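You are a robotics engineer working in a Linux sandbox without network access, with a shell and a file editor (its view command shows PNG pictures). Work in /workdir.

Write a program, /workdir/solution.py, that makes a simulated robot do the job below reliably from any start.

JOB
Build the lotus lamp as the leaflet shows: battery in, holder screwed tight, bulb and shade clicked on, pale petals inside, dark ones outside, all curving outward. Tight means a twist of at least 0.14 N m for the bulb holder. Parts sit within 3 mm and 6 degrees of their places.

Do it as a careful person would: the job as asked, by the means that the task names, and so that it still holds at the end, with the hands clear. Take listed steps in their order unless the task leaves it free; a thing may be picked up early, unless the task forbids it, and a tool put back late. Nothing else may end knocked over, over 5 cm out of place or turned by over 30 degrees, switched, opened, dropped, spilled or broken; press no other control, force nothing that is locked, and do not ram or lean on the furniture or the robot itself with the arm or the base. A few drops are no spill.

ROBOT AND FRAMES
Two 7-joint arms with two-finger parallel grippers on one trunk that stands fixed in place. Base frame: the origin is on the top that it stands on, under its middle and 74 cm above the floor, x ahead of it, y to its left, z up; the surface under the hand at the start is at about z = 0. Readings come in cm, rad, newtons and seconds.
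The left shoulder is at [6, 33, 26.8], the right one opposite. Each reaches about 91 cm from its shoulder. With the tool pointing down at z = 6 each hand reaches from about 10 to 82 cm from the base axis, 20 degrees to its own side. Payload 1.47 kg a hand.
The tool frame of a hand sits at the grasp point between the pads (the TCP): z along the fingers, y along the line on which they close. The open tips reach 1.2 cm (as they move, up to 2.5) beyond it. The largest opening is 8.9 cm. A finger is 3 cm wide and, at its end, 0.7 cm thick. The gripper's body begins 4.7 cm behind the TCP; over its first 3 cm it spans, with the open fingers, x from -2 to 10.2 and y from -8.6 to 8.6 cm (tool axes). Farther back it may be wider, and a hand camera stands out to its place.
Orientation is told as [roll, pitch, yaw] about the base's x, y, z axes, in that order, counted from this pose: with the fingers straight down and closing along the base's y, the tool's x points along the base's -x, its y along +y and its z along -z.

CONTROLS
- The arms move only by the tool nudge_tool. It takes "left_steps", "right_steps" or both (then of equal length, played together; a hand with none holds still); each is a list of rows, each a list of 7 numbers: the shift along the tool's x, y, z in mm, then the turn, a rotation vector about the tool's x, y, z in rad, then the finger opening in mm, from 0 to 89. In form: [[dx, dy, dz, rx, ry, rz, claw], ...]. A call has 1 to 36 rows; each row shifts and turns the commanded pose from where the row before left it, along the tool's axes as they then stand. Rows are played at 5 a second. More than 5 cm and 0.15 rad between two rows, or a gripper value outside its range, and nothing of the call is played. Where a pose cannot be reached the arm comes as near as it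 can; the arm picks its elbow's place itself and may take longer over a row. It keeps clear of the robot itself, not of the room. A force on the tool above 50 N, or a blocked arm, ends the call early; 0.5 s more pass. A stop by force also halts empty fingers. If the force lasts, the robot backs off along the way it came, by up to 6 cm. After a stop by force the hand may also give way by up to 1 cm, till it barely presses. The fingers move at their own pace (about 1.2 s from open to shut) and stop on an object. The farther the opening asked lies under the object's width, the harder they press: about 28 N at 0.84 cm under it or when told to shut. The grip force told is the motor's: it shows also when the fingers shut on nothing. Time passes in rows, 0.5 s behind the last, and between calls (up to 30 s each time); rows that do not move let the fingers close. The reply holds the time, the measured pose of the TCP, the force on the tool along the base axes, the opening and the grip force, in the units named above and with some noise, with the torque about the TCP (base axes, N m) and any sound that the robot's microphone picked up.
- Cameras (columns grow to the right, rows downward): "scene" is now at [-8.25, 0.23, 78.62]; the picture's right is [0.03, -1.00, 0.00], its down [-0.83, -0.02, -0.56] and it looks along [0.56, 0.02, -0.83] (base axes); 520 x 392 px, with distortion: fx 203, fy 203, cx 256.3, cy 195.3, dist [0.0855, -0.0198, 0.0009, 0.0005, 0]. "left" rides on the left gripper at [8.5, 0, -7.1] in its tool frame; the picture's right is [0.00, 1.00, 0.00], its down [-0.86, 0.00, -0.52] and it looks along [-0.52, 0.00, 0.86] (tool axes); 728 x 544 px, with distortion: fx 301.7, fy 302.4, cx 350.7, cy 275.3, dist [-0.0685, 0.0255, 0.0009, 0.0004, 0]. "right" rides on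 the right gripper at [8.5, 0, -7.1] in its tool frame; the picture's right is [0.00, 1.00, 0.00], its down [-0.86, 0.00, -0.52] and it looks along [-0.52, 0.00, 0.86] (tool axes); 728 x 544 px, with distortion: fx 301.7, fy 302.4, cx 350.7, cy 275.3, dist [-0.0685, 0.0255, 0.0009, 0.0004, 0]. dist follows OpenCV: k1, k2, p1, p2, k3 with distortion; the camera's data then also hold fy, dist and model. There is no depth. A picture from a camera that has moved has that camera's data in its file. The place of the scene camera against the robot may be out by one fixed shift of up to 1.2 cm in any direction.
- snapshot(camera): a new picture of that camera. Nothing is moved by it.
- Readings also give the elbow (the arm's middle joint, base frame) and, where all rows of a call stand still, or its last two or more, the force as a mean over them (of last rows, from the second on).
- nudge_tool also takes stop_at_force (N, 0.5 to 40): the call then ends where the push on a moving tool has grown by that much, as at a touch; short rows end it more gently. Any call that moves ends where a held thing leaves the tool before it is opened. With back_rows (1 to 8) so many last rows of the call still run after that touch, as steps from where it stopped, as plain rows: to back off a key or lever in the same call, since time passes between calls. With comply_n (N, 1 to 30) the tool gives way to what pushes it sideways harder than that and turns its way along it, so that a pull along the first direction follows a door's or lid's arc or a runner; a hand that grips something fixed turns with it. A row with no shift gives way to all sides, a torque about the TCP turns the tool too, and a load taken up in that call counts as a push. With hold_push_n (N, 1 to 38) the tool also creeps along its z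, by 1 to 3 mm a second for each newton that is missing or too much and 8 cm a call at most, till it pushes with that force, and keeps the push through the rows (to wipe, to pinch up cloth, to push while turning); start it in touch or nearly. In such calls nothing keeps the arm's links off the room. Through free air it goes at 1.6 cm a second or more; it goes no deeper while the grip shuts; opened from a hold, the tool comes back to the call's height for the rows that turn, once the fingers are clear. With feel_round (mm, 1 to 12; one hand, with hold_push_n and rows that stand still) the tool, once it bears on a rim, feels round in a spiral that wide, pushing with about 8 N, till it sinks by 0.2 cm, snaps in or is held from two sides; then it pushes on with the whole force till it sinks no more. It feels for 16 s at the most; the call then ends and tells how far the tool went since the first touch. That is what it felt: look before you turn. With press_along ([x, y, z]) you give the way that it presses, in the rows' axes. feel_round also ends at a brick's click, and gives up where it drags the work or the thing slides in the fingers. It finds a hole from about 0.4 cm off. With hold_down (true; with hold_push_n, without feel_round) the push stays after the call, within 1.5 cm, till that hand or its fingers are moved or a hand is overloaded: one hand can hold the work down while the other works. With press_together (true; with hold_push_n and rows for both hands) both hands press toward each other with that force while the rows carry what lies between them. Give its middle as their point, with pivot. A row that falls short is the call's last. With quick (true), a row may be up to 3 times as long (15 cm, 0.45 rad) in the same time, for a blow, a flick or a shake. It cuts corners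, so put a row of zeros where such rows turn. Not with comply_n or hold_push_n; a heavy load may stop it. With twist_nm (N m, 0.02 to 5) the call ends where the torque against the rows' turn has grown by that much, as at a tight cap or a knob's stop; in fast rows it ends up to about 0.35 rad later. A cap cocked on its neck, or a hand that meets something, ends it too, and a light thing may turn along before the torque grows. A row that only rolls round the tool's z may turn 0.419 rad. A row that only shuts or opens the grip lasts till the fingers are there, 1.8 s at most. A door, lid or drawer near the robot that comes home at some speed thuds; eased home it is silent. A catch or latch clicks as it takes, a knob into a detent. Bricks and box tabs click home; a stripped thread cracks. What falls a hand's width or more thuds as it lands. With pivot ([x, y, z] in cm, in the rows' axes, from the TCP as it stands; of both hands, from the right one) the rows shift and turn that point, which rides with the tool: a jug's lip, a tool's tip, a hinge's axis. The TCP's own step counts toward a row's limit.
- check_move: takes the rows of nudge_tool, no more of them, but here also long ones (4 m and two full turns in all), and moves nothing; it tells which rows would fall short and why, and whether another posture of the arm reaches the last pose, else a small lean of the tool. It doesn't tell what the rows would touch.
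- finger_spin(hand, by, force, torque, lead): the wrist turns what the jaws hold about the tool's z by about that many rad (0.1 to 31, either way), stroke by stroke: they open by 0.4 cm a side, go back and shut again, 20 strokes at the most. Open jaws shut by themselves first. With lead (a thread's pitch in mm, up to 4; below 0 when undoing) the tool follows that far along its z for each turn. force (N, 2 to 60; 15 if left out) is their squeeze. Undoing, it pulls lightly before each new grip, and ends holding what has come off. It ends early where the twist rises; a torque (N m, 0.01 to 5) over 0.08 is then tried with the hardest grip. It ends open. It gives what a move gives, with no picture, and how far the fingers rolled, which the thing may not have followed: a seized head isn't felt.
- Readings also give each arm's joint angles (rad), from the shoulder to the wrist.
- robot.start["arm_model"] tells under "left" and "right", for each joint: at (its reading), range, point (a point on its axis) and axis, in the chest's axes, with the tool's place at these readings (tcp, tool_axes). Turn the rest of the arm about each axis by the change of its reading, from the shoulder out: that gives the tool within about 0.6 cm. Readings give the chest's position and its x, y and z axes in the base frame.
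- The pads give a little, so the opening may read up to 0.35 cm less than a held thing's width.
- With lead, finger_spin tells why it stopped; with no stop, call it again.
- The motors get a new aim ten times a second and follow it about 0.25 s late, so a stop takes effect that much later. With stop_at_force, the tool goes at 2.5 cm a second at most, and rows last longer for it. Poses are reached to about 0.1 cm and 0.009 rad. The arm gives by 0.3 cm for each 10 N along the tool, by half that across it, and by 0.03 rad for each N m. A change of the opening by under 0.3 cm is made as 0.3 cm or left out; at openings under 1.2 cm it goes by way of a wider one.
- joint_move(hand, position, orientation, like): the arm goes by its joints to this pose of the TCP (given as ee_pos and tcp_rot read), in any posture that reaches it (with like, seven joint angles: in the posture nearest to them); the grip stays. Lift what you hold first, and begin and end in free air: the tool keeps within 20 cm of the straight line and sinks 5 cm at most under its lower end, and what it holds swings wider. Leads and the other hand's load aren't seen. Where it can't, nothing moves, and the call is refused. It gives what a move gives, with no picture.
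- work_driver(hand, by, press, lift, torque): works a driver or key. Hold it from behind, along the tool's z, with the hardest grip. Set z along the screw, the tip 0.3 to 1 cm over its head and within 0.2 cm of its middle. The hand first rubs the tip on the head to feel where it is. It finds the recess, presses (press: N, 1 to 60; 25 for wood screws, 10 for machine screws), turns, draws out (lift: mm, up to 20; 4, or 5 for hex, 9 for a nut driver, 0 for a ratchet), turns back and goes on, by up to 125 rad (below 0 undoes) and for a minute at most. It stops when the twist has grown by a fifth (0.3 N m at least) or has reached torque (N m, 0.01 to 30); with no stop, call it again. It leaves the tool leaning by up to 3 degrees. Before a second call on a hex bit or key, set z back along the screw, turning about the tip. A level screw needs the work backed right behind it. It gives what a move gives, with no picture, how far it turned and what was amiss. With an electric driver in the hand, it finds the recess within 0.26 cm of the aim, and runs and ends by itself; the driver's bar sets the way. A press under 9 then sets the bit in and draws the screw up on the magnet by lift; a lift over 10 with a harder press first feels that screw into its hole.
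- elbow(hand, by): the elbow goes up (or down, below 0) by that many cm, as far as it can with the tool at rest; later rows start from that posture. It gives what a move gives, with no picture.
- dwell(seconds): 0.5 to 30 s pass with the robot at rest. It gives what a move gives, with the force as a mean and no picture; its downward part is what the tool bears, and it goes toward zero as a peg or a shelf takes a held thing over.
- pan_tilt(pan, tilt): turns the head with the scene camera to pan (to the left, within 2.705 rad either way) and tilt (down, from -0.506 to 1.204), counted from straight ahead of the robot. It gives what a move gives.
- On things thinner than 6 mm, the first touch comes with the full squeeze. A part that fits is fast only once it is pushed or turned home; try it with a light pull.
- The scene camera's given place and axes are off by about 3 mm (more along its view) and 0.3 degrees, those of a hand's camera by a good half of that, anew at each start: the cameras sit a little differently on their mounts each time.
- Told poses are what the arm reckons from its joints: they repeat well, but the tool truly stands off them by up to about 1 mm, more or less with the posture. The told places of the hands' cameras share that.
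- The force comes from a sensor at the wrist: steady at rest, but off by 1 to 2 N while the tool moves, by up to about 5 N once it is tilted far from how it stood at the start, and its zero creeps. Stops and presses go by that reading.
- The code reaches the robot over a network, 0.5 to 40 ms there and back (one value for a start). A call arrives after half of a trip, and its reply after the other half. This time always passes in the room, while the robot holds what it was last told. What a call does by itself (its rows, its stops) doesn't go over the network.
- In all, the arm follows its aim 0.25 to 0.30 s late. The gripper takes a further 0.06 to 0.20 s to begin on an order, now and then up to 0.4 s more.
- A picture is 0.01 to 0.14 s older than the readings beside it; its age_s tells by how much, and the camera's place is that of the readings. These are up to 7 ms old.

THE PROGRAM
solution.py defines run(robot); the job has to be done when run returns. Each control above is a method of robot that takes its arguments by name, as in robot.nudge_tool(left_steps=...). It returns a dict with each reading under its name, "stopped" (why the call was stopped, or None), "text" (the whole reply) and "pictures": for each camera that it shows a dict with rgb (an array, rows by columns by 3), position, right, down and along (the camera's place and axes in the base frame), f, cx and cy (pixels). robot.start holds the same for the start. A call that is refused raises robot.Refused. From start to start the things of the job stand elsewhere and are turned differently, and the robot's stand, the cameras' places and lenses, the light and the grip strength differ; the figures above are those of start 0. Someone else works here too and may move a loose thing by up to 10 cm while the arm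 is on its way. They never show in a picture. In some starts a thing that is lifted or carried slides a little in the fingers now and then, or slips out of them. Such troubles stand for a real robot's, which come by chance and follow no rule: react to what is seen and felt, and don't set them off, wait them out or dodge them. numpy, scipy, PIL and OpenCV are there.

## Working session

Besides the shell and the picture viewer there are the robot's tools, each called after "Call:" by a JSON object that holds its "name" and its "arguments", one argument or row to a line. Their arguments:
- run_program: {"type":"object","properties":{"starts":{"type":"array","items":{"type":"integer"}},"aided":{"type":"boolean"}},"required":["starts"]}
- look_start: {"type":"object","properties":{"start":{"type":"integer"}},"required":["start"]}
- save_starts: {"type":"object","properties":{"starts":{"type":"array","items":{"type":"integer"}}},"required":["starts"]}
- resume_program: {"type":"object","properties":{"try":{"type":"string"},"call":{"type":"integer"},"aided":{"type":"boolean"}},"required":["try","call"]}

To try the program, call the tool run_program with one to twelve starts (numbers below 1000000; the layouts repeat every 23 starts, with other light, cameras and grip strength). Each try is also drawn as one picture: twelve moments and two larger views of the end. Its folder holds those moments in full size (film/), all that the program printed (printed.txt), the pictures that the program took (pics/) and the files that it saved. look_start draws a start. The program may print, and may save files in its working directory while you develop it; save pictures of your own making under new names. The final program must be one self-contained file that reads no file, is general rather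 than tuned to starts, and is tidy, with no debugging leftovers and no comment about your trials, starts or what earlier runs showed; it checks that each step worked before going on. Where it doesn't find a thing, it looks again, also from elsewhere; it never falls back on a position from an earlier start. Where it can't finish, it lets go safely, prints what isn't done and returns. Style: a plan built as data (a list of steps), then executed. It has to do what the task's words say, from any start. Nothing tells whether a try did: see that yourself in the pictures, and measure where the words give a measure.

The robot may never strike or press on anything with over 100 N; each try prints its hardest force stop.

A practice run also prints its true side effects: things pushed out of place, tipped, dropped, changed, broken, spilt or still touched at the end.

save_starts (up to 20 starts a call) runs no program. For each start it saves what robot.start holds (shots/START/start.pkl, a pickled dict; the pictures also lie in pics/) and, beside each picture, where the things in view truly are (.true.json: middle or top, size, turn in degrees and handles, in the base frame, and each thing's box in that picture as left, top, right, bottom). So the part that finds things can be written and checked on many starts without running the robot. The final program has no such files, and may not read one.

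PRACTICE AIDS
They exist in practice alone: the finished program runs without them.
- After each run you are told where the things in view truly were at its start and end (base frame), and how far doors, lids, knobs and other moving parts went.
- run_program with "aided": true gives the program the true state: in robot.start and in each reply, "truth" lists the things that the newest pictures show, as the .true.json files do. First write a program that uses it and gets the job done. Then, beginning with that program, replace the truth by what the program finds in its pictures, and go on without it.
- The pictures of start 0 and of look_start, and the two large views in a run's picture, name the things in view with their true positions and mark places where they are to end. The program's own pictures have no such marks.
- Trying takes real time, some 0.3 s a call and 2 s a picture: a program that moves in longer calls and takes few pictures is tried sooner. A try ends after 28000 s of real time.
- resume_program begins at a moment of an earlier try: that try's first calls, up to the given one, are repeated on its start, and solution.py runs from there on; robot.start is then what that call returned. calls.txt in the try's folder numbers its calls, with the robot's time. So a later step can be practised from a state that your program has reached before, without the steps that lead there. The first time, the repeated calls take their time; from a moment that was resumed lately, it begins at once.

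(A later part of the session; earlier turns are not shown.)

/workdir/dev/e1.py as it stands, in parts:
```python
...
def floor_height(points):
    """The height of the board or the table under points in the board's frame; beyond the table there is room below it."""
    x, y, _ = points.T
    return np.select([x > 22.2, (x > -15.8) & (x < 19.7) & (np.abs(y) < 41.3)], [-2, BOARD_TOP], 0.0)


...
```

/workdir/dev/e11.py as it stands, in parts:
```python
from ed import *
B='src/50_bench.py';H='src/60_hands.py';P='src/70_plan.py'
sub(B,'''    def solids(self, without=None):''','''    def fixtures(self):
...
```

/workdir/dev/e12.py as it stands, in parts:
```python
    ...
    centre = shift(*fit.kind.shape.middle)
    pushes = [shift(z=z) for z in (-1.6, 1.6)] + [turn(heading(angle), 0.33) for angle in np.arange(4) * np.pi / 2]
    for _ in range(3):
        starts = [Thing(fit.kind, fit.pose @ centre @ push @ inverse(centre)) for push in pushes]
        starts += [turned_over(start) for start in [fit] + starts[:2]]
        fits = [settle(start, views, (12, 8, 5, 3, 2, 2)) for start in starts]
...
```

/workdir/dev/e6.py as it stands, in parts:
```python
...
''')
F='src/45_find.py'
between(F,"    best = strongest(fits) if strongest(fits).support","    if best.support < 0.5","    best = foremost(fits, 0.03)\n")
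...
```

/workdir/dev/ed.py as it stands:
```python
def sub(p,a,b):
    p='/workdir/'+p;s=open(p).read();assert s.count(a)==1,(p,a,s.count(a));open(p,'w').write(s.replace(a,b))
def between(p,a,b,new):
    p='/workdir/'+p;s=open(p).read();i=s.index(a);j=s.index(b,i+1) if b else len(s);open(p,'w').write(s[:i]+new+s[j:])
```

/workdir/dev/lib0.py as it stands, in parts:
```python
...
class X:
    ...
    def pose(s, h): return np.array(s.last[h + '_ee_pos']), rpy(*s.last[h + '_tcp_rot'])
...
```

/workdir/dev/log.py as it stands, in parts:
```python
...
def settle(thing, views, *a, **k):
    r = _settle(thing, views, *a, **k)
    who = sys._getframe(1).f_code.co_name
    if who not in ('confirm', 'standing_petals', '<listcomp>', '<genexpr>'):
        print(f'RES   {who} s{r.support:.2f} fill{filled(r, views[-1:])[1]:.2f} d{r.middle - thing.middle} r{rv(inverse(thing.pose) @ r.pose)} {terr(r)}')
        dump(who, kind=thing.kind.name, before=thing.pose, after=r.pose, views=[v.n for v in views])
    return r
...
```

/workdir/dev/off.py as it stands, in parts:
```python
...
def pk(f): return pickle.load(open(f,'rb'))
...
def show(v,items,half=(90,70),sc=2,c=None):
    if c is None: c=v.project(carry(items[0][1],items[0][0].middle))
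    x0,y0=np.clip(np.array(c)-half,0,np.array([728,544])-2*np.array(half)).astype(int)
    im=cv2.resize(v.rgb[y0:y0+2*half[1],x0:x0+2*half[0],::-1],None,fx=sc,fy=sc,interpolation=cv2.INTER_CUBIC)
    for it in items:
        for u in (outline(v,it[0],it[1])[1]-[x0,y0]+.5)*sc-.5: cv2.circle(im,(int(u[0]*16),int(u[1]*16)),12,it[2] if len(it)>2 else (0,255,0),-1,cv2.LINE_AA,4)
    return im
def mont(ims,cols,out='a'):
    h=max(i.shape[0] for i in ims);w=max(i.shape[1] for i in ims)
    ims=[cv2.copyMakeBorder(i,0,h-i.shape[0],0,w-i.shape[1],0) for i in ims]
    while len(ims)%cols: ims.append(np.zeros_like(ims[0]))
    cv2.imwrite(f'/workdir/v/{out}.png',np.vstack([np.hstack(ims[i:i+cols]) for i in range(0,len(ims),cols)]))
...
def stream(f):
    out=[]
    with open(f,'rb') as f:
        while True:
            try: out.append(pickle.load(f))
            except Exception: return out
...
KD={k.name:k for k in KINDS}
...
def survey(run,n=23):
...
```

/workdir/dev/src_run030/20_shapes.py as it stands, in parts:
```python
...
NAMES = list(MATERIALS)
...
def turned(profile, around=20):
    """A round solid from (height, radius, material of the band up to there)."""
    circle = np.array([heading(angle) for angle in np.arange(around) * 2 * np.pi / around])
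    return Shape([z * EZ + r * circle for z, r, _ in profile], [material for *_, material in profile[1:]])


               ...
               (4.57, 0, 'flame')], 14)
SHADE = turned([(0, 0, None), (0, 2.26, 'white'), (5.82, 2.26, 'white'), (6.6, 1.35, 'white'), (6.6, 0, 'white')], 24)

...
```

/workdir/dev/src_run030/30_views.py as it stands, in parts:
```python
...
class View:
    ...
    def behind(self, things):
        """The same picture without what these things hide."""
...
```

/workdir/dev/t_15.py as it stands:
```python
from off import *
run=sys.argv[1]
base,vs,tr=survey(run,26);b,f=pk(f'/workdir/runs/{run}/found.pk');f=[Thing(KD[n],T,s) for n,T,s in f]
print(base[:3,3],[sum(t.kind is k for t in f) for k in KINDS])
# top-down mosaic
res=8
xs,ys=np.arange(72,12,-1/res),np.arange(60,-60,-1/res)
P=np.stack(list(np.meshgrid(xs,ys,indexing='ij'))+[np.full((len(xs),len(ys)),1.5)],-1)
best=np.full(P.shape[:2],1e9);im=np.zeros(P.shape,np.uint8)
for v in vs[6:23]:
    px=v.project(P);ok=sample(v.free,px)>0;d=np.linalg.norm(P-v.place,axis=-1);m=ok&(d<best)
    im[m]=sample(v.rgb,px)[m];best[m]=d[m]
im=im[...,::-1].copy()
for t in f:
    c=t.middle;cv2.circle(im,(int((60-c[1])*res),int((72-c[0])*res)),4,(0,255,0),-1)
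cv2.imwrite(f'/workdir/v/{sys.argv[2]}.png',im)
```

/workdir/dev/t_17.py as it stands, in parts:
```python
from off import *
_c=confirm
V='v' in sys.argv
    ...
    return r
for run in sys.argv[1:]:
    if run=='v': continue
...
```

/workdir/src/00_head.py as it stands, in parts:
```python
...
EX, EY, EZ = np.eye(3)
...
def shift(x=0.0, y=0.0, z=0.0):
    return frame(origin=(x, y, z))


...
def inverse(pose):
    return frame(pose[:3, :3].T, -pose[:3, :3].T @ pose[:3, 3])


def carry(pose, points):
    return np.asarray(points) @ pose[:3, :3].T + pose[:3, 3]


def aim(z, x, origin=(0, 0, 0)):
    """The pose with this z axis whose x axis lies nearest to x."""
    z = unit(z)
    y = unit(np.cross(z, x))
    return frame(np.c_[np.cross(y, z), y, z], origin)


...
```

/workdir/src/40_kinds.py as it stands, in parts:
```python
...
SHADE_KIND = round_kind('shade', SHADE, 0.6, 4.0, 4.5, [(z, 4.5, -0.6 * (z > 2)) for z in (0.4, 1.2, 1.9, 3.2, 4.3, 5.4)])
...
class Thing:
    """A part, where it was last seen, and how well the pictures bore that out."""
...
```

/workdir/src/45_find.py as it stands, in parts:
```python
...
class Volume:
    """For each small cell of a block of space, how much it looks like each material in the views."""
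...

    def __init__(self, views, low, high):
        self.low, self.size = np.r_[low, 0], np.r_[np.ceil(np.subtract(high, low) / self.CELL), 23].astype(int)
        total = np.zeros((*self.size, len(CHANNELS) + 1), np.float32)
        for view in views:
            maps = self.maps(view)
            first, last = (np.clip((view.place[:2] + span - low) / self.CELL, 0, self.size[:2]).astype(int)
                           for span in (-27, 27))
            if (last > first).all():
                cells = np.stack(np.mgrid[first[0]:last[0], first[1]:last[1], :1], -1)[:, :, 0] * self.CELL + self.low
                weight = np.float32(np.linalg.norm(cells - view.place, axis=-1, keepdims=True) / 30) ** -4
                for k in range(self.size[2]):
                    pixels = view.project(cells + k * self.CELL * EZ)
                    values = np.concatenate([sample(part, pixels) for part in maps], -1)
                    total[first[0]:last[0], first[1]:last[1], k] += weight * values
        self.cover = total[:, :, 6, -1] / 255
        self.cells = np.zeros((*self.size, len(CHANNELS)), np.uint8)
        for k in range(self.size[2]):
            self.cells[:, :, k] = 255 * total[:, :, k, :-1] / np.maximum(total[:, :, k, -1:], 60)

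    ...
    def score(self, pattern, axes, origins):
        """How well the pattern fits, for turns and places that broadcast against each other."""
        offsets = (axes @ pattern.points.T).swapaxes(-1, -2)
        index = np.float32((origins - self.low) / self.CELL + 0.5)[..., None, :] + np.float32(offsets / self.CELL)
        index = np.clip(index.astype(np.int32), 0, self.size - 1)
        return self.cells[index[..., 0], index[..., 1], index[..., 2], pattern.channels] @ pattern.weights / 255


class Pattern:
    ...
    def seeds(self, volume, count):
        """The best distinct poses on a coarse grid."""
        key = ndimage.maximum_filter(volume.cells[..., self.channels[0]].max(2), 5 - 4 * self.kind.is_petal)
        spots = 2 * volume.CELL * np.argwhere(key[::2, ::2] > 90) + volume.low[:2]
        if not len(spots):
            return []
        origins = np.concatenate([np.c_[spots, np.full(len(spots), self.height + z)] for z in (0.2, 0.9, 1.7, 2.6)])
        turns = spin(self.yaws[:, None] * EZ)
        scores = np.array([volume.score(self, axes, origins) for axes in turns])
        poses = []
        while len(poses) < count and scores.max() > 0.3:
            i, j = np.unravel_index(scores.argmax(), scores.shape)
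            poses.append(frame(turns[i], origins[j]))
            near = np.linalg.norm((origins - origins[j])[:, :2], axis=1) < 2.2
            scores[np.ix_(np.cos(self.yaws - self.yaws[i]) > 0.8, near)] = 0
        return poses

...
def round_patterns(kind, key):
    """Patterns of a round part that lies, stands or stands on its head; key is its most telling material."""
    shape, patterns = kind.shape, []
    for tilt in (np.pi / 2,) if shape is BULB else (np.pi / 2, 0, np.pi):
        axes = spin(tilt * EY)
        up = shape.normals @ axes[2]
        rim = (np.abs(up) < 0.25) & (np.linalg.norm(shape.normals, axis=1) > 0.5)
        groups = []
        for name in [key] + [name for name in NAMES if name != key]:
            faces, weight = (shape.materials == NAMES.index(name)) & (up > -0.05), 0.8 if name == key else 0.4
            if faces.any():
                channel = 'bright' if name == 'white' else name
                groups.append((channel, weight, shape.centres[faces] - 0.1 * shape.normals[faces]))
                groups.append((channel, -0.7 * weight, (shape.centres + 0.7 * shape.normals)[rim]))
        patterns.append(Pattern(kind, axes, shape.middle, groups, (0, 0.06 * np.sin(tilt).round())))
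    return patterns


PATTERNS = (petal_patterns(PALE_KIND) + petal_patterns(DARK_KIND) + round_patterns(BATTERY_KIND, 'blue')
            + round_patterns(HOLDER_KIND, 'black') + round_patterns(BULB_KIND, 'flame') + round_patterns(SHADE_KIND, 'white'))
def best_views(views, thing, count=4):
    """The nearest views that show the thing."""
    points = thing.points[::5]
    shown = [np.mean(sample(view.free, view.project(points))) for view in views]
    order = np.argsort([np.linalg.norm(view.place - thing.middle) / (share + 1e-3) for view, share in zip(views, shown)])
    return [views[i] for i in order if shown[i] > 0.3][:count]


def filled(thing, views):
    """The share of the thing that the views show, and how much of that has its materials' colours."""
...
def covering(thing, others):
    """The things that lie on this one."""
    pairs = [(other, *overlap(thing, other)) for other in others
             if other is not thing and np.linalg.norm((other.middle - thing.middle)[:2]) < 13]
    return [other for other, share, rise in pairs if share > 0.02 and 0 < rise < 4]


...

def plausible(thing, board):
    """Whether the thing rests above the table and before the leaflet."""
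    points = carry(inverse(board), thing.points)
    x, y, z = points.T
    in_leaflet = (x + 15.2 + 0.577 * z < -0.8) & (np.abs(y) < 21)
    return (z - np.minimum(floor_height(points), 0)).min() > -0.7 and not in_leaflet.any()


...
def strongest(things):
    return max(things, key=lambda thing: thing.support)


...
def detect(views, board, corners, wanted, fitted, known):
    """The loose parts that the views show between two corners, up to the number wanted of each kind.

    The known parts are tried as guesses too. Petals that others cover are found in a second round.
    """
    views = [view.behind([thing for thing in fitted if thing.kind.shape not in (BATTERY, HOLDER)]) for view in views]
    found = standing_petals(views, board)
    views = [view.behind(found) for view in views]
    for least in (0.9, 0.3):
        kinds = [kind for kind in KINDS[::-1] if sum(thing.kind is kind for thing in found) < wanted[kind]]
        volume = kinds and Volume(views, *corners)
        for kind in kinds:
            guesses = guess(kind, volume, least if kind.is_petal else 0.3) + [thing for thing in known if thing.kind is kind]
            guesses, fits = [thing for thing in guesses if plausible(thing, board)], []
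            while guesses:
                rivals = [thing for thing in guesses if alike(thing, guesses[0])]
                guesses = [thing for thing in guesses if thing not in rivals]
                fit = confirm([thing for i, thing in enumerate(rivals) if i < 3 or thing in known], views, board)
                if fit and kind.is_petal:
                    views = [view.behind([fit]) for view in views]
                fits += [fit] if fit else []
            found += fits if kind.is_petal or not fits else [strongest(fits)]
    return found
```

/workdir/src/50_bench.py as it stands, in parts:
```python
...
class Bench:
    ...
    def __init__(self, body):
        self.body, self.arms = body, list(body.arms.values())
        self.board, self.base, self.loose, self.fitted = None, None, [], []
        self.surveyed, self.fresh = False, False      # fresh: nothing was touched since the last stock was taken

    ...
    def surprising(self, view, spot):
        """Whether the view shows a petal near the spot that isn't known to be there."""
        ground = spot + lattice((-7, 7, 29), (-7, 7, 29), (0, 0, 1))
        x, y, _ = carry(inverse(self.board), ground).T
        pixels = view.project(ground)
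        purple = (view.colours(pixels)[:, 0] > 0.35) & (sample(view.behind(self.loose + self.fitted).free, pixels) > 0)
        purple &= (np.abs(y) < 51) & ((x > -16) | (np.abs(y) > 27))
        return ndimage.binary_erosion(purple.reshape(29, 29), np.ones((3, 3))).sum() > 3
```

```bash
cd /workdir/dev && sed -i "s/sub('\([0-9]\)/sub('src\/\1/" e12.py && python3 e12.py && sed -i 's/^_c=confirm/import off;_c=confirm/; s/^for run in sys.argv/off.confirm=confirm\nfor run in sys.argv/' t_17.py && (python3 t_17.py 036_start107 036_start101 v > /tmp/o1 &  python3 t_17.py 030_start0 v > /tmp/o2; wait); cat /tmp/o1 /tmp/o2
```

```text
    shade [62.7  38.56  2.19] 0.65 3 (array([62.56, 38.62,  3.01]), array([ 0.67,  0.74, -0.03]), 0.57) 1.0
    bulb [31.81 20.95  1.71] 1.35 3 (array([31.84, 21.01,  1.83]), array([-0.99,  0.15,  0.07]), 0.69) 1.0
    bulb [29.67 20.69  1.81] 0.96 3 (array([31.84, 21.01,  1.83]), array([-0.99,  0.15,  0.07]), 0.69) 1.4
    holder [ 45.83 -39.86   3.3 ] 0.58 3 (array([ 45.87, -39.95,   2.81]), array([ 0.  , -0.36,  0.93]), 0.68) 1.9
    holder [ 44.95 -37.25   4.19] 0.35 1 None 0.0
    battery [60.47  9.91  2.21] 0.47 3 (array([60.43, 10.04,  2.61]), array([-0.01, -0.01,  1.  ]), 0.45) 0.5
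036_start107 17 [1, 1, 1, 1, 8, 8] cpu19 sha z-0.03 h3.0 s0.57 enan; bul z0.07 h1.8 s0.69 enan; hol z0.93 h2.8 s0.68 enan; bat z1.00 h2.6 s0.45 e0.2;
    shade [ 15.42 -33.15   5.59] 0.47 1 None 0.1
    bulb [31.49 21.39  1.79] 1.4 2 (array([31.54, 21.45,  1.83]), array([0.72, 0.69, 0.11]), 0.86) 0.8
    bulb [ 63.03 -29.1    3.88] 1.02 2 None 0.3
    bulb [ 63.   -31.57   4.09] 1.0 2 None 0.7
    holder [ 62.01 -30.37   2.74] 0.57 3 (array([ 62.02, -30.33,   3.09]), array([0., 0., 1.]), 0.6) 0.8
    holder [42.13  1.31  3.88] 0.41 2 None 0.0
    holder [42.17  4.01  4.1 ] 0.36 1 None 0.0
    battery [ 38.22 -31.7    2.26] 0.49 3 (array([ 38.18, -31.76,   2.52]), array([0.  , 0.01, 1.  ]), 0.57) 0.6
    shade [ 15.42 -33.15   5.59] 0.47 1 None 0.1
    shade [61.89 32.34  2.94] 0.46 1 (array([61.95, 31.48,  5.73]), array([-0.27, -0.26,  0.93]), 0.41) 0.7
036_start101 17 [1, 1, 1, 1, 8, 8] cpu22 bul z0.11 h1.8 s0.86 enan; hol z1.00 h3.1 s0.60 enan; bat z1.00 h2.5 s0.57 e0.1; sha z0.93 h5.7 s0.41 enan;
    shade [60.35 28.52  3.43] 0.51 3 (array([60.17, 28.76,  3.04]), array([-0.49,  0.87,  0.03]), 0.5) 1.0
    shade [15.49 31.67  6.11] 0.48 1 None 0.0
    bulb [59.17 15.54  2.1 ] 1.35 3 (array([59.15, 15.67,  1.96]), array([-0.6 ,  0.79,  0.12]), 0.72) 0.7
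    bulb [ 64.02 -41.53   1.95] 0.88 2 None 0.0
    bulb [ 63.99 -37.8    1.94] 0.74 1 None 0.0
    holder [ 63.4  -39.78   2.45] 0.54 1 (array([ 63.44, -39.78,   3.05]), array([ 0.  , -0.02,  1.  ]), 0.54) 0.4
    holder [42.15 -2.3   3.97] 0.4 2 None 0.0
    holder [41.48 -9.06  3.45] 0.38 1 None 0.0
    battery [ 35.71 -37.68   2.29] 0.53 3 (array([ 35.67, -37.63,   2.49]), array([0.01, 0.01, 1.  ]), 0.67) 0.6
030_start0 17 [1, 1, 1, 1, 8, 8] cpu15 sha z0.03 h3.0 s0.50 enan; bul z0.12 h2.0 s0.72 enan; hol z1.00 h3.0 s0.54 enan; bat z1.00 h2.5 s0.67 e0.1;
```

```bash
cd /workdir/dev && cat > t_18.py <<'E'
from off import *
run='036_start101'
base,vs,tr=survey(run,26);b,f=pk(f'/workdir/runs/{run}/found.pk');f=[Thing(KD[n],T,s) for n,T,s in f]
views=[v.behind([t for t in f if t.kind.is_petal]) for v in vs[6:23]]
c=base[:2,3]+(-1,0);span=np.array([26,55])
vol=Volume(views,c-span,c+span)
for p in PATTERNS:
    if p.kind is SHADE_KIND: print([(s[:3,3].round(0).tolist(),round(float(vol.score(p,s[:3,:3],s[None,:3,3])[0]),2)) for s in p.seeds(vol,12)])
ims=[]
for z in ([1,.1,0],[-1,-.1,0]):
  for x in (60,61,62):
    t=Thing(SHADE_KIND,aim(z,EZ,(x,32,3.1))@shift(*-SHADE.middle));near=best_views(views,t);r=settle(t,near,(12,8,5,3,2,2));print(r.middle,r.pose[:3,2],r.support,filled(r,near))
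    if x==61: ims+=[show(v,[(SHADE,r.pose)],(80,60),3) for v in near]
mont(ims,4)
E
python3 t_18.py; sed -n 1,58p ../src/20_shapes.py
```

```text
[([27.0, -7.0, 3.0], 0.56), ([27.0, -7.0, 3.0], 0.54), ([27.0, 20.0, 2.0], 0.5), ([27.0, -19.0, 3.0], 0.5), ([28.0, 20.0, 2.0], 0.46), ([25.0, 5.0, 2.0], 0.46), ([61.0, 33.0, 3.0], 0.45), ([27.0, 6.0, 3.0], 0.45), ([26.0, 19.0, 2.0], 0.45), ([61.0, 7.0, 5.0], 0.45), ([26.0, 5.0, 4.0], 0.44), ([26.0, -17.0, 4.0], 0.44)]
[([27.0, -18.0, 4.0], 0.43), ([27.0, 20.0, 4.0], 0.41), ([27.0, 5.0, 4.0], 0.4), ([28.0, -8.0, 4.0], 0.39), ([27.0, 9.0, 4.0], 0.38), ([17.0, -33.0, 5.0], 0.38), ([23.0, 3.0, 6.0], 0.37), ([27.0, -5.0, 4.0], 0.37), ([62.0, 32.0, 4.0], 0.36), ([29.0, -17.0, 6.0], 0.36), ([29.0, 7.0, 5.0], 0.35), ([23.0, -14.0, 6.0], 0.34)]
[([27.0, -17.0, 4.0], 0.44), ([27.0, 20.0, 4.0], 0.42), ([27.0, 5.0, 4.0], 0.4), ([28.0, -5.0, 4.0], 0.38), ([62.0, 32.0, 4.0], 0.38), ([28.0, 10.0, 4.0], 0.38), ([28.0, -9.0, 4.0], 0.38), ([63.0, 9.0, 4.0], 0.36), ([23.0, 3.0, 5.0], 0.36), ([24.0, -4.0, 6.0], 0.35), ([25.0, 9.0, 5.0], 0.35), ([24.0, 19.0, 6.0], 0.34)]
[60.53 31.94  3.09] [0.99 0.11 0.03] 0.48492624602546713 (np.float64(0.46079866192766045), 0.8033742679911793)
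[61.48 32.03  3.04] [0.99 0.12 0.12] 0.3639694634047144 (np.float64(0.5624721106648818), 0.8833893590977283)
[61.45 32.03  3.03] [0.99 0.11 0.03] 0.3622080824726605 (np.float64(0.5580978017048004), 0.8850367889130171)
[59.86 31.87  3.14] [-0.99 -0.11  0.03] 0.341380229994219 (np.float64(0.46188158961881587), 0.74277833491953)
[61.68 32.11  2.95] [-0.96 -0.   -0.28] 0.435934252150806 (np.float64(0.6215077605321507), 0.8339211050144559)
[61.68 32.11  2.95] [-0.96  0.   -0.29] 0.4468000960292291 (np.float64(0.6237756010685663), 0.8344514228391603)
# ---------------------------------------------------------------------------- shapes

# Each material's range of purpleness, warmth and lightness (logarithms, see View.colours).
MATERIALS = {
    'pale': ((0.3, 0.98), (-0.15, 0.4), (4.2, 9)),
    'dark': ((0.9, 9), (0.0, 0.7), (3.0, 9)),
    'tab': ((-0.4, 0.05), (0.54, 1.15), (3.8, 9)),
    'brass': ((-9, -0.28), (0.25, 9), (3.0, 9)),
    'flame': ((-9, -0.28), (0.35, 1.25), (4.45, 9)),
    'blue': ((-0.15, 0.35), (-9, 0.08), (3.0, 4.9)),
    'white': ((-0.22, 0.14), (-0.15, 0.31), (4.95, 9)),
    'steel': ((-0.22, 0.14), (-0.15, 0.33), (4.25, 9)),
    'black': ((-0.3, 0.16), (-0.15, 0.6), (0, 4.3)),
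}
NAMES = list(MATERIALS)
RANGES = np.array(list(MATERIALS.values()), np.float32)


def likeness(colours, material):
    """How well the colours fit a material (a name, or one number for each colour), from 0 to 1."""
    limits = RANGES[NAMES.index(material) if isinstance(material, str) else material]
    inside = np.minimum(colours - limits[..., 0], limits[..., 1] - colours)
    return np.clip(0.5 + inside / np.float32([0.25, 0.16, 0.4]), 0, 1).prod(-1)


class Shape:
    """A solid made of rings of points along its z axis, with a material for each band between two rings."""

    def __init__(self, rings, materials):
        rings = np.asarray(rings, float)
        count, around = rings.shape[:2]
        index = np.arange(count * around).reshape(count, around)
        beside = np.roll(index, -1, 1)
        self.points = rings.reshape(-1, 3)
        self.faces = np.stack([index[:-1], beside[:-1], beside[1:], index[1:]], -1).reshape(-1, 4)
        self.materials = np.repeat([NAMES.index(name) for name in materials], around)
        a, b, c, d = self.points[self.faces].transpose(1, 0, 2)
        self.centres, self.normals = (a + b + c + d) / 4, unit(np.cross(c - a, d - b))
        self.middle = (self.points.min(0) + self.points.max(0)) / 2

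        edges = np.r_[np.stack([index[1:-1], beside[1:-1], index[:-2], index[1:-1]], -1).reshape(-1, 4),
                      np.stack([beside[:-1], beside[1:], index[:-1], beside[:-1]], -1).reshape(-1, 4)]
        lengths = np.linalg.norm(self.points[edges[:, 0]] - self.points[edges[:, 1]], axis=1)
        counts = np.ceil(lengths / 0.35 - 0.05).astype(int)
        share = np.concatenate([(np.arange(n) + 0.5) / n for n in counts if n])[:, None]
        edges = np.repeat(edges, counts, 0)
        first, last = self.points[edges[:, 0]], self.points[edges[:, 1]]
        self.marks, self.runs, self.sides = first + share * (last - first), unit(last - first), edges[:, 2:]

        spans = np.linalg.norm(b - a, axis=1) + np.linalg.norm(c - d, axis=1)
        skin = [self.marks] + [np.linspace(a[i] + s * (d[i] - a[i]), b[i] + s * (c[i] - b[i]), int(spans[i]) + 2)
                               for i in np.flatnonzero(spans > 1.6) for s in (0.25, 0.75)]
        skin = np.concatenate(skin)
        self.skin = skin[np.unique(np.round(skin / 0.4), axis=0, return_index=True)[1]]


def turned(profile, around=20):
    """A round solid from (height, radius, material of the band up to there)."""
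```

View /workdir/v/a.png

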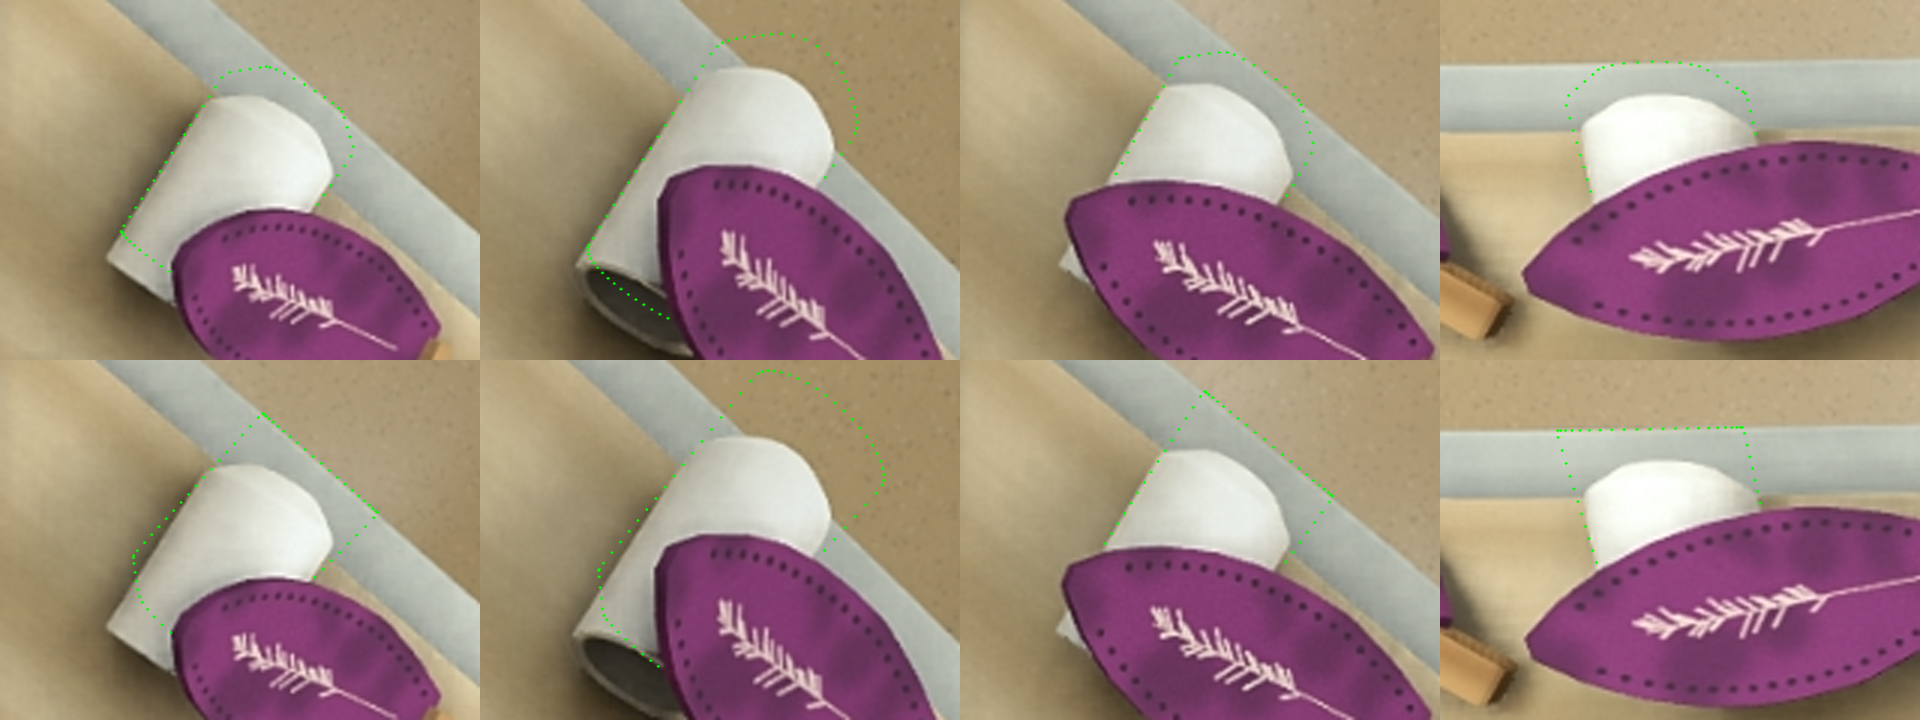

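```bash
cd /workdir/dev && cat > e13.py <<'E'
from ed import *
F='src/45_find.py'
sub(F,'''    def __init__(self, views, low, high):
        self.low,''','''    def __init__(self, views, board, low, high):
        self.board, self.low,''')
sub(F,'''        self.board, self.low, self.size = np.r_[low, 0], np.r_''','''        self.board = board
        self.low, self.size = np.r_[low, 0], np.r_''')
sub(F,"        self.cover = total[:, :, 6, -1] / 255\n","")
sub(F,'''volume.low[:2]
        if not len(spots):''','''volume.low[:2]
        spots = spots[~in_leaflet(carry(inverse(volume.board), np.c_[spots, np.zeros(len(spots))]), 0.6)]
        if not len(spots):''')
sub(F,'''def plausible(thing, board):''','''def in_leaflet(points, margin):
    """Which of the points, in the board's frame, are behind the leaflet's face or within the margin before it."""
    x, y, z = points.T
    return (x + 15.2 + 0.577 * z < margin) & (np.abs(y) < 20 + margin)


def plausible(thing, board):''')
sub(F,'''    x, y, z = points.T
    in_leaflet = (x + 15.2 + 0.577 * z < -0.8) & (np.abs(y) < 19)
    return (z - np.minimum(floor_height(points), 0)).min() > -0.7 and not in_leaflet.any()''','''    return (points[:, 2] - np.minimum(floor_height(points), 0)).min() > -0.7 and not in_leaflet(points, -0.8).any()''')
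sub(F,"Volume(views, *corners)","Volume(views, board, *corners)")
sub(F,"for z in (-1.6, 1.6)]","for z in (-1, 1, -2, 2)]")
sub(F,"starts[:2]]","starts[:4]]")
sub('src/50_bench.py','''        x, y, _ = carry(inverse(self.board), ground).T
''','''        local = carry(inverse(self.board), ground)
''')
sub('src/50_bench.py','''        purple &= (np.abs(y) < 51) & ((x > -16) | (np.abs(y) > 27))
''','''        purple &= (np.abs(local[:, 1]) < 51) & ((local[:, 0] > -16) | (np.abs(local[:, 1]) > 27))
''')
E
python3 e13.py; grep -n "\.cover\b" ../src/*.py; git -C /workdir status 2>/dev/null | head -1
A="036_start101 036_start102 036_start103 036_start105 036_start106 036_start107 036_start108 036_start109 030_start0 030_start2 030_start3 030_start5"; B="037_start110 037_start112 037_start113 037_start114 037_start93 037_start96 037_start99 030_start6 030_start8 030_start12 030_start19"
(python3 t_17.py $A > /tmp/o1 &  python3 t_17.py $B > /tmp/o2; wait); cat /tmp/o1 /tmp/o2
```

```text
036_start101 17 [1, 1, 1, 1, 8, 8] cpu19 sha z0.03 h3.1 s0.54 enan; bul z0.11 h1.8 s0.86 enan; hol z1.00 h3.1 s0.60 enan; bat z1.00 h2.5 s0.57 e0.1;
036_start102 17 [1, 1, 0, 1, 8, 8] cpu23 sha z0.01 h3.0 s0.50 enan; hol z1.00 h3.1 s0.59 enan; bat z1.00 h2.6 s0.48 e0.2;
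036_start103 17 [1, 1, 1, 1, 8, 8] cpu25 sha z-1.00 h3.2 s0.46 enan; bul z0.06 h1.9 s0.76 enan; hol z1.00 h3.1 s0.65 enan; bat z1.00 h2.6 s0.48 e0.1;
036_start105 17 [1, 1, 1, 1, 8, 8] cpu18 sha z0.01 h3.0 s0.51 enan; bul z0.05 h0.9 s0.66 enan; hol z1.00 h3.1 s0.65 enan; bat z1.00 h2.6 s0.43 e0.1;
036_start106 17 [1, 1, 1, 1, 8, 8] cpu22 sha z-0.35 h2.7 s0.44 enan; bul z0.08 h1.9 s0.65 enan; hol z1.00 h3.1 s0.65 enan; bat z1.00 h2.6 s0.45 e0.0;
036_start107 17 [1, 1, 1, 1, 8, 8] cpu22 sha z-0.03 h3.0 s0.56 enan; bul z0.07 h1.8 s0.69 enan; hol z0.93 h2.8 s0.68 enan; bat z1.00 h2.6 s0.45 e0.2;
036_start108 17 [1, 1, 1, 1, 8, 8] cpu19 sha z0.02 h3.1 s0.51 enan; bul z0.15 h1.8 s0.63 enan; hol z1.00 h3.0 s0.61 enan; bat z1.00 h2.6 s0.39 e0.0;
036_start109 17 [1, 1, 1, 1, 8, 8] cpu21 sha z0.02 h3.0 s0.56 enan; bul z0.12 h2.1 s0.78 enan; hol z1.00 h3.3 s0.52 enan; bat z1.00 h2.6 s0.48 e0.0;
030_start0 17 [1, 1, 1, 1, 8, 8] cpu17 sha z0.02 h3.0 s0.50 enan; bul z0.12 h2.0 s0.72 enan; hol z1.00 h3.0 s0.54 enan; bat z1.00 h2.5 s0.67 e0.1;
030_start2 17 [1, 1, 1, 1, 8, 8] cpu18 sha z-0.03 h3.1 s0.60 enan; bul z0.12 h1.9 s0.71 enan; hol z1.00 h3.2 s0.60 enan; bat z1.00 h2.6 s0.35 e0.1;
030_start3 17 [1, 1, 1, 1, 8, 8] cpu18 sha z0.04 h3.1 s0.45 enan; bul z0.14 h1.9 s0.64 enan; hol z1.00 h3.3 s0.50 enan; bat z1.00 h2.6 s0.53 e0.1;
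030_start5 17 [1, 1, 1, 1, 8, 8] cpu20 sha z-0.01 h3.2 s0.59 enan; bul z0.08 h1.9 s0.71 enan; hol z0.97 h2.7 s0.68 enan; bat z1.00 h2.6 s0.45 e0.1;
037_start110 17 [1, 1, 1, 1, 8, 8] cpu19 sha z0.03 h3.2 s0.39 enan; bul z0.13 h1.9 s0.71 enan; hol z1.00 h3.2 s0.59 enan; bat z1.00 h2.5 s0.41 e0.1;
037_start112 17 [1, 1, 1, 1, 8, 8] cpu21 sha z1.00 h4.2 s0.54 enan; bul z0.04 h2.0 s0.89 enan; hol z1.00 h3.0 s0.65 enan; bat z1.00 h2.5 s0.63 e0.1;
037_start113 17 [1, 1, 1, 1, 8, 8] cpu20 sha z0.02 h3.2 s0.58 enan; bul z0.10 h2.0 s0.83 enan; hol z1.00 h3.0 s0.61 enan; bat z1.00 h2.5 s0.53 e0.1;
037_start114 17 [1, 1, 1, 1, 8, 8] cpu19 sha z-0.02 h3.1 s0.49 enan; bul z0.09 h1.9 s0.67 enan; hol z1.00 h3.1 s0.58 enan; bat z1.00 h2.6 s0.47 e0.1;
037_start93 17 [1, 1, 1, 1, 8, 8] cpu21 sha z0.02 h3.1 s0.67 enan; bul z0.13 h2.0 s0.54 enan; hol z1.00 h3.0 s0.59 enan; bat z0.10 h1.1 s0.35 e0.4;
037_start96 17 [1, 1, 1, 1, 8, 8] cpu20 sha z0.01 h3.0 s0.74 enan; bul z0.07 h1.9 s0.73 enan; hol z1.00 h3.2 s0.55 enan; bat z1.00 h2.5 s0.65 e0.1;
037_start99 17 [1, 1, 1, 1, 8, 8] cpu19 sha z0.02 h3.0 s0.55 enan; bul z0.06 h1.9 s0.75 enan; hol z1.00 h3.1 s0.58 enan; bat z1.00 h2.5 s0.50 e0.1;
030_start6 17 [1, 1, 1, 1, 8, 8] cpu23 sha z-0.03 h3.1 s0.56 enan; bul z0.09 h1.8 s0.76 enan; hol z1.00 h3.0 s0.68 enan; bat z1.00 h2.5 s0.53 e0.1;
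030_start8 17 [1, 1, 1, 1, 8, 8] cpu19 sha z-0.00 h3.1 s0.60 enan; bul z0.06 h1.8 s0.58 enan; hol z1.00 h3.2 s0.59 enan; bat z1.00 h2.6 s0.47 e0.1;
030_start12 17 [1, 1, 1, 1, 8, 8] cpu21 sha z0.01 h3.2 s0.44 enan; bul z0.13 h2.0 s0.68 enan; hol z1.00 h3.0 s0.61 enan; bat z1.00 h2.5 s0.54 e0.1;
030_start19 17 [1, 1, 1, 1, 8, 8] cpu24 sha z-0.00 h3.1 s0.63 enan; bul z0.13 h1.8 s0.78 enan; hol z1.00 h3.1 s0.62 enan; bat z-0.03 h1.6 s0.47 e0.1;
```

```bash
cd /workdir/dev && python3 t_17.py 036_start102 v | grep -v -E "^ +(shade|holder|battery)"; cat > t_19.py <<'E'
from off import *
ims=[]
for a in sys.argv[1:]:
    run,name=a.split(':')
    base,vs,tr=survey(run,26);b,f=pk(f'/workdir/runs/{run}/found.pk');f=[Thing(KD[n],T,s) for n,T,s in f]
    t=[t for t in f if t.kind.name==name][0];print(a,t.middle,t.pose[:3,2],t.support)
    ims+=[show(v,[(t.kind.shape,t.pose)],(60,45),3) for v in best_views(vs[6:23],t)]
mont(ims,4)
E
python3 t_19.py 036_start103:shade 036_start106:shade 037_start93:battery; python3 t_15.py 036_start102 b;  python3 -c "
import cv2,numpy as np
a=cv2.imread('/workdir/v/a.png');b=cv2.imread('/workdir/v/b.png');b=cv2.resize(b,None,fx=1.5,fy=1.5)
cv2.imwrite('/workdir/v/a.png',np.vstack([a,b]))"
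```

```text
    bulb [29.48 21.97  2.48] 0.61 2 None 0.1
    bulb [47.65 -3.58  2.84] 0.33 1 None 0.0
    bulb [32.56 21.71  2.08] 0.97 3 None 1.6
    bulb [29.67 21.82  2.67] 0.81 3 None 0.0
036_start102 17 [1, 1, 0, 1, 8, 8] cpu22 sha z0.01 h3.0 s0.50 enan; hol z1.00 h3.1 s0.59 enan; bat z1.00 h2.6 s0.48 e0.2;
036_start103:shade [59.06 32.55  3.16] [-0.    0.01 -1.  ] 0.46016872011455545
036_start106:shade [60.61 44.3   2.67] [-0.35  0.87 -0.35] 0.43687024998581425
037_start93:battery [ 48.01 -42.52   1.12] [0.01 0.99 0.1 ] 0.349155153178835
[44.05  1.92 -0.  ] [1, 1, 0, 1, 8, 8]
```

View /workdir/v/a.png

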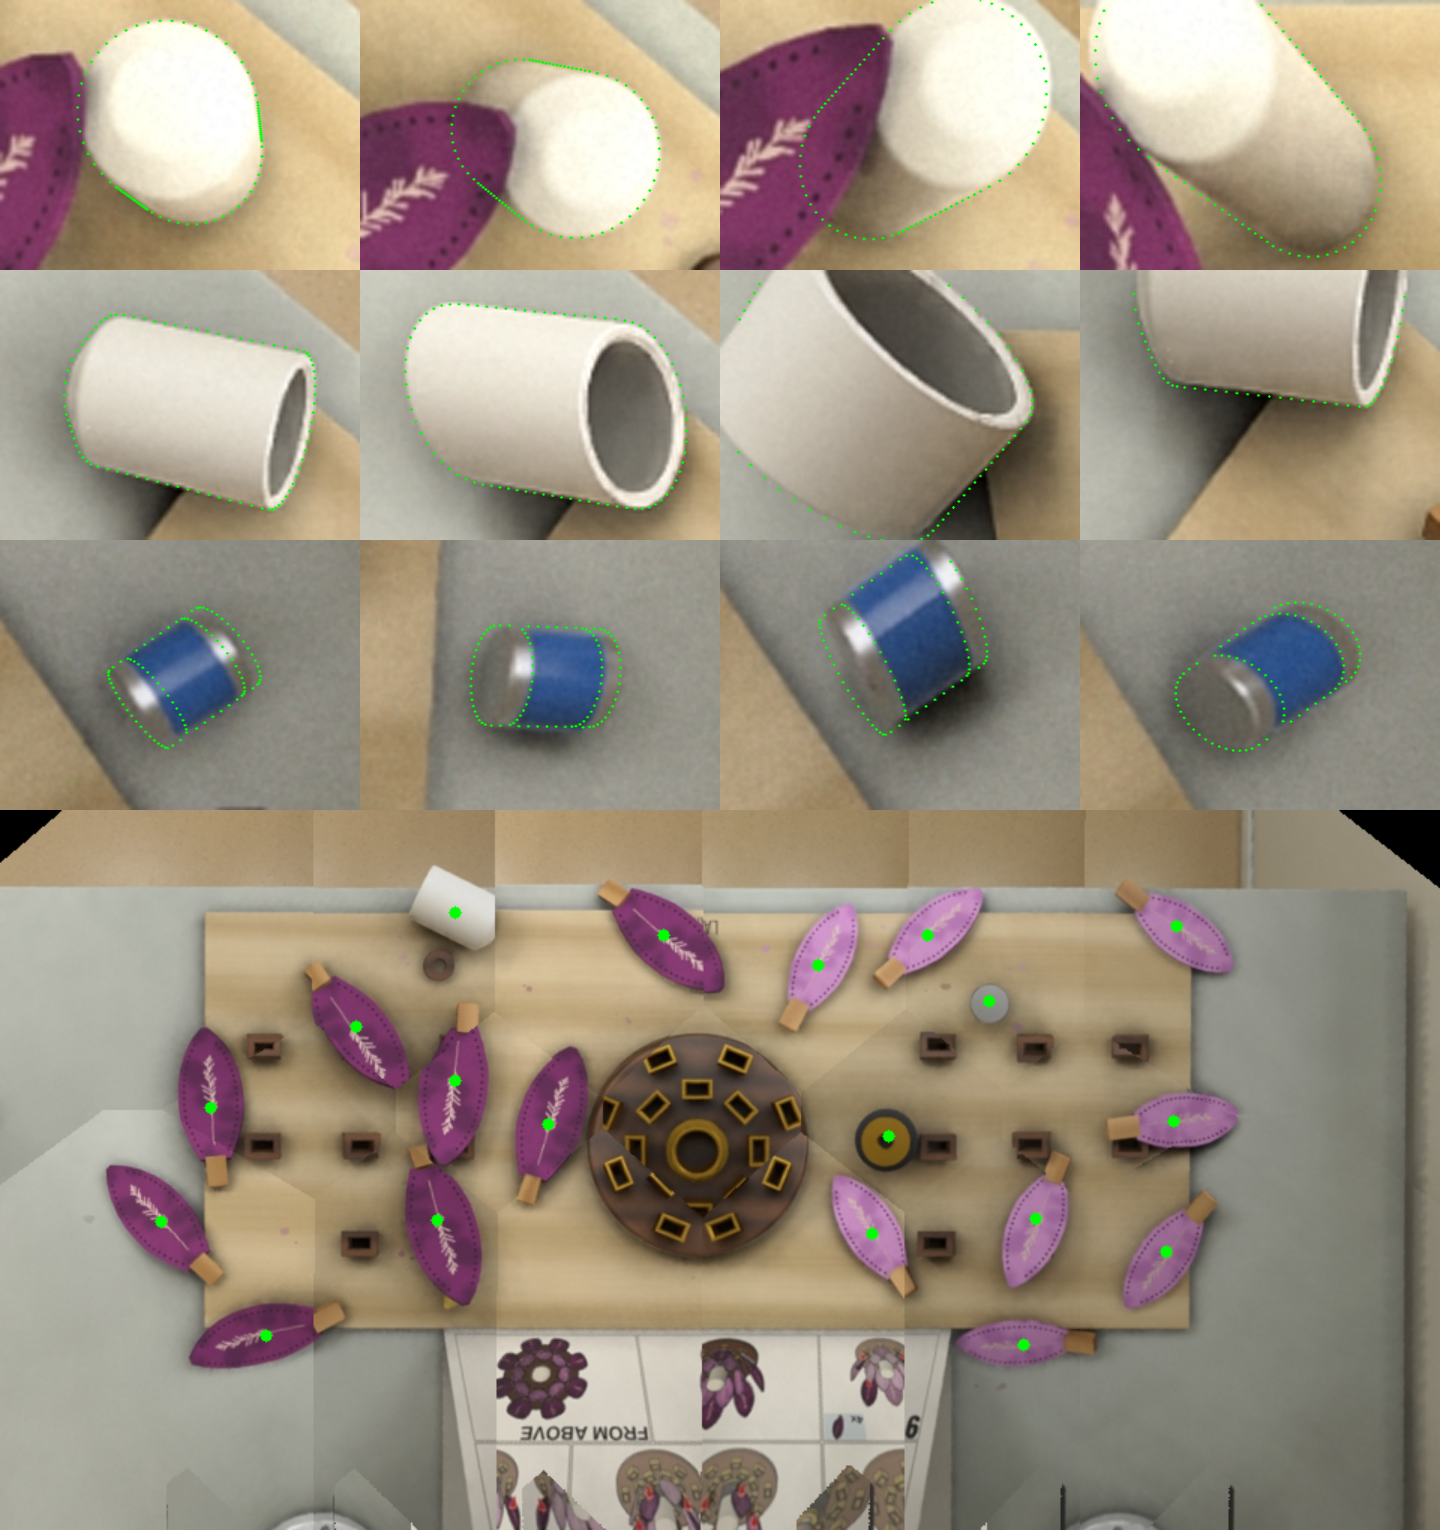

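```bash
cd /workdir/dev && grep -n "def floor_height" -A8 ../src/35_base.py && cat > e14.py <<'E'
from ed import *
F='src/45_find.py'
sub('src/20_shapes.py',"SHADE = turned([(0, 0, None), (0, 2.26, 'white'), (5.82, 2.26, 'white'), (6.6, 1.35, 'white'), (6.6, 0, 'white')], 24)",
"SHADE = turned([(0, 0, None), (0, 1.92, 'steel'), (0, 2.26, 'white'), (5.82, 2.26, 'white'), (6.6, 1.35, 'white'),\n                (6.6, 0, 'white')], 24)")
sub(F,"""            faces, weight = (shape.materials == NAMES.index(name)) & (up > -0.05), 0.8 if name == key else 0.4
            if faces.any():""","""            faces, weight = (shape.materials == NAMES.index(name)) & (up > -0.05), 0.8 if name == key else 0.4
            if (up[faces] > 0.05).any() or name == key:""")
sub(F,'''    """Whether the thing rests above the table and before the leaflet."""
    points = carry(inverse(board), thing.points)
    return (points[:, 2] - np.minimum(floor_height(points), 0)).min() > -0.7 and not in_leaflet(points, -0.8).any()''','''    """Whether the thing rests above the table and the board, and before the leaflet."""
    points = carry(inverse(board), thing.points)
    floor = floor_height(points)
    sunk = (points[:, 2] < np.minimum(floor, 0) - 0.7).any() or np.mean(points[:, 2] < floor - 0.6) > 0.06
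    return not sunk and not in_leaflet(points, -0.8).any()''')
sub(F,'''    The known parts are tried as guesses too. Petals that others cover are found in a second round.
''','''    The known parts are tried as guesses too. Parts that others cover are found, or at least suspected, in a second round.
''')
sub(F,'''            guesses, fits = [thing for thing in guesses if plausible(thing, board)], []
''','''            guesses, fits = [thing for thing in guesses if plausible(thing, board)], []
            suspects = [thing for thing in guesses if least < 0.5 < thing.support and covering(thing, found)][:1]
''')
sub(F,'''            found += fits if kind.is_petal or not fits else [strongest(fits)]
''','''            found += fits if kind.is_petal else [strongest(fits)] if fits else suspects
''')
E
python3 e14.py;  python3 - <<'E'
from off import *
st=[t for t in stream('/workdir/runs/036_start102/things.pk') if t['tag']=='stock'][0]
print([(n,T[:3,3],T[:3,2],s) for n,T,s in st['loose'] if n=='bulb'])
E
A="036_start101 036_start102 036_start103 036_start105 036_start106 036_start107 036_start108 036_start109 030_start0 030_start2 030_start3 030_start5"; B="037_start110 037_start112 037_start113 037_start114 037_start93 037_start96 037_start99 030_start6 030_start8 030_start12 030_start19"
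(python3 t_17.py $A > /tmp/o1 &  python3 t_17.py $B > /tmp/o2; wait); cat /tmp/o1 /tmp/o2 | sed 's/ enan//g'
```

```text
59:def floor_height(points):
60-    """The height of the board or the table under points in the board's frame; beyond the table there is room below it."""
61-    x, y, _ = points.T
62-    return np.select([x > 22.2, (x > -15.8) & (x < 19.7) & (np.abs(y) < 41.3)], [-2, BOARD_TOP], 0.0)
63-
64-
65-BASE_POINTS, FIXTURES = base_points(), fixture_points()
66-BOARD = np.array([spot for spot in lattice((-14, 19, 23), (-40, 40, 54), (BOARD_TOP, 0, 1)) if np.hypot(*spot[:2]) > 12])
67-ROOM_CORNER = np.array([-62.5, -59.3, 1.0])
[('bulb', array([30.36, 24.81, -0.07]), array([ 0.43, -0.78,  0.45]), 0.40158455081127714)]
036_start101 17 [1, 1, 1, 1, 8, 8] cpu18 sha z0.00 h3.1 s0.52; bul z0.11 h1.8 s0.86; hol z1.00 h3.1 s0.60; bat z1.00 h2.5 s0.57 e0.1;
036_start102 17 [1, 1, 1, 1, 8, 8] cpu23 sha z0.01 h3.0 s0.49; hol z1.00 h3.1 s0.59; bat z1.00 h2.6 s0.48 e0.2; bul z0.00 h1.9 s0.46;
036_start103 17 [1, 1, 1, 1, 8, 8] cpu28 sha z1.00 h3.9 s0.46; bul z0.06 h1.9 s0.76; hol z1.00 h3.1 s0.65; bat z1.00 h2.6 s0.48 e0.1;
036_start105 17 [1, 1, 1, 1, 8, 8] cpu17 sha z-0.00 h3.1 s0.53; bul z0.05 h0.9 s0.66; hol z1.00 h3.1 s0.65; bat z1.00 h2.6 s0.43 e0.1;
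036_start106 17 [1, 1, 1, 1, 8, 8] cpu18 sha z-0.24 h3.0 s0.46; bul z0.08 h1.9 s0.65; hol z1.00 h3.1 s0.65; bat z1.00 h2.6 s0.45 e0.0;
036_start107 17 [1, 1, 1, 1, 8, 8] cpu20 sha z-0.02 h3.0 s0.54; bul z0.07 h1.8 s0.69; hol z0.93 h2.8 s0.68; bat z1.00 h2.6 s0.45 e0.2;
036_start108 17 [1, 1, 1, 1, 8, 8] cpu17 sha z0.02 h3.1 s0.51; bul z0.15 h1.8 s0.63; hol z1.00 h3.0 s0.61; bat z1.00 h2.6 s0.39 e0.0;
036_start109 17 [1, 1, 1, 1, 8, 8] cpu17 sha z0.01 h3.0 s0.55; bul z0.12 h2.1 s0.78; hol z1.00 h3.3 s0.51; bat z1.00 h2.6 s0.48 e0.0;
030_start0 17 [1, 1, 1, 1, 8, 8] cpu17 sha z0.01 h3.1 s0.49; bul z0.12 h2.0 s0.72; hol z1.00 h3.0 s0.54; bat z1.00 h2.5 s0.67 e0.1;
030_start2 17 [0, 1, 1, 1, 8, 8] cpu17 sha z-0.01 h3.0 s0.60; bul z0.12 h1.9 s0.71; hol z1.00 h3.2 s0.59;
030_start3 17 [1, 1, 1, 1, 8, 8] cpu16 sha z-0.29 h3.5 s0.41; bul z0.14 h1.9 s0.64; hol z1.00 h3.3 s0.50; bat z1.00 h2.6 s0.53 e0.1;
030_start5 17 [1, 1, 1, 1, 8, 8] cpu23 sha z-0.01 h3.2 s0.59; bul z0.08 h1.9 s0.71; hol z0.97 h2.7 s0.68; bat z1.00 h2.6 s0.45 e0.1;
037_start110 17 [1, 1, 1, 1, 8, 8] cpu17 sha z0.01 h3.2 s0.38; bul z0.13 h1.9 s0.71; hol z1.00 h3.2 s0.59; bat z1.00 h2.5 s0.41 e0.1;
037_start112 17 [1, 1, 1, 1, 8, 8] cpu19 sha z1.00 h4.2 s0.54; bul z0.04 h2.0 s0.89; hol z1.00 h3.0 s0.64; bat z1.00 h2.5 s0.63 e0.1;
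037_start113 17 [1, 1, 1, 1, 8, 8] cpu21 sha z-0.00 h3.2 s0.59; bul z0.10 h2.0 s0.83; hol z1.00 h3.0 s0.61; bat z1.00 h2.5 s0.53 e0.1;
037_start114 17 [1, 1, 1, 1, 8, 8] cpu17 sha z-0.02 h3.0 s0.58; bul z0.09 h1.9 s0.67; hol z1.00 h3.1 s0.58; bat z1.00 h2.6 s0.47 e0.1;
037_start93 17 [1, 1, 1, 1, 8, 8] cpu19 sha z-0.02 h3.2 s0.64; bul z0.13 h2.0 s0.54; hol z1.00 h3.0 s0.59; bat z0.10 h1.1 s0.35 e0.4;
037_start96 17 [1, 1, 1, 1, 8, 8] cpu19 sha z-0.00 h3.0 s0.68; bul z0.07 h1.9 s0.73; hol z1.00 h3.2 s0.55; bat z1.00 h2.5 s0.65 e0.1;
037_start99 17 [1, 1, 1, 1, 8, 8] cpu16 sha z-0.01 h3.1 s0.58; bul z0.06 h1.9 s0.75; hol z1.00 h3.1 s0.58; bat z1.00 h2.5 s0.50 e0.1;
030_start6 17 [1, 1, 1, 1, 8, 8] cpu22 sha z-0.02 h3.1 s0.61; bul z0.09 h1.8 s0.76; hol z1.00 h3.0 s0.68; bat z1.00 h2.5 s0.53 e0.1;
030_start8 17 [1, 1, 1, 1, 8, 8] cpu18 sha z0.00 h3.1 s0.58; bul z0.06 h1.8 s0.58; hol z1.00 h3.2 s0.58; bat z1.00 h2.6 s0.47 e0.1;
030_start12 17 [1, 1, 1, 1, 8, 8] cpu18 sha z0.01 h3.1 s0.47; bul z0.13 h2.0 s0.68; hol z1.00 h3.0 s0.61; bat z1.00 h2.5 s0.54 e0.1;
030_start19 17 [1, 1, 1, 1, 8, 8] cpu21 sha z-0.02 h3.1 s0.58; bul z0.13 h1.8 s0.78; hol z1.00 h3.1 s0.62; bat z-0.03 h1.6 s0.47 e0.1;
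```

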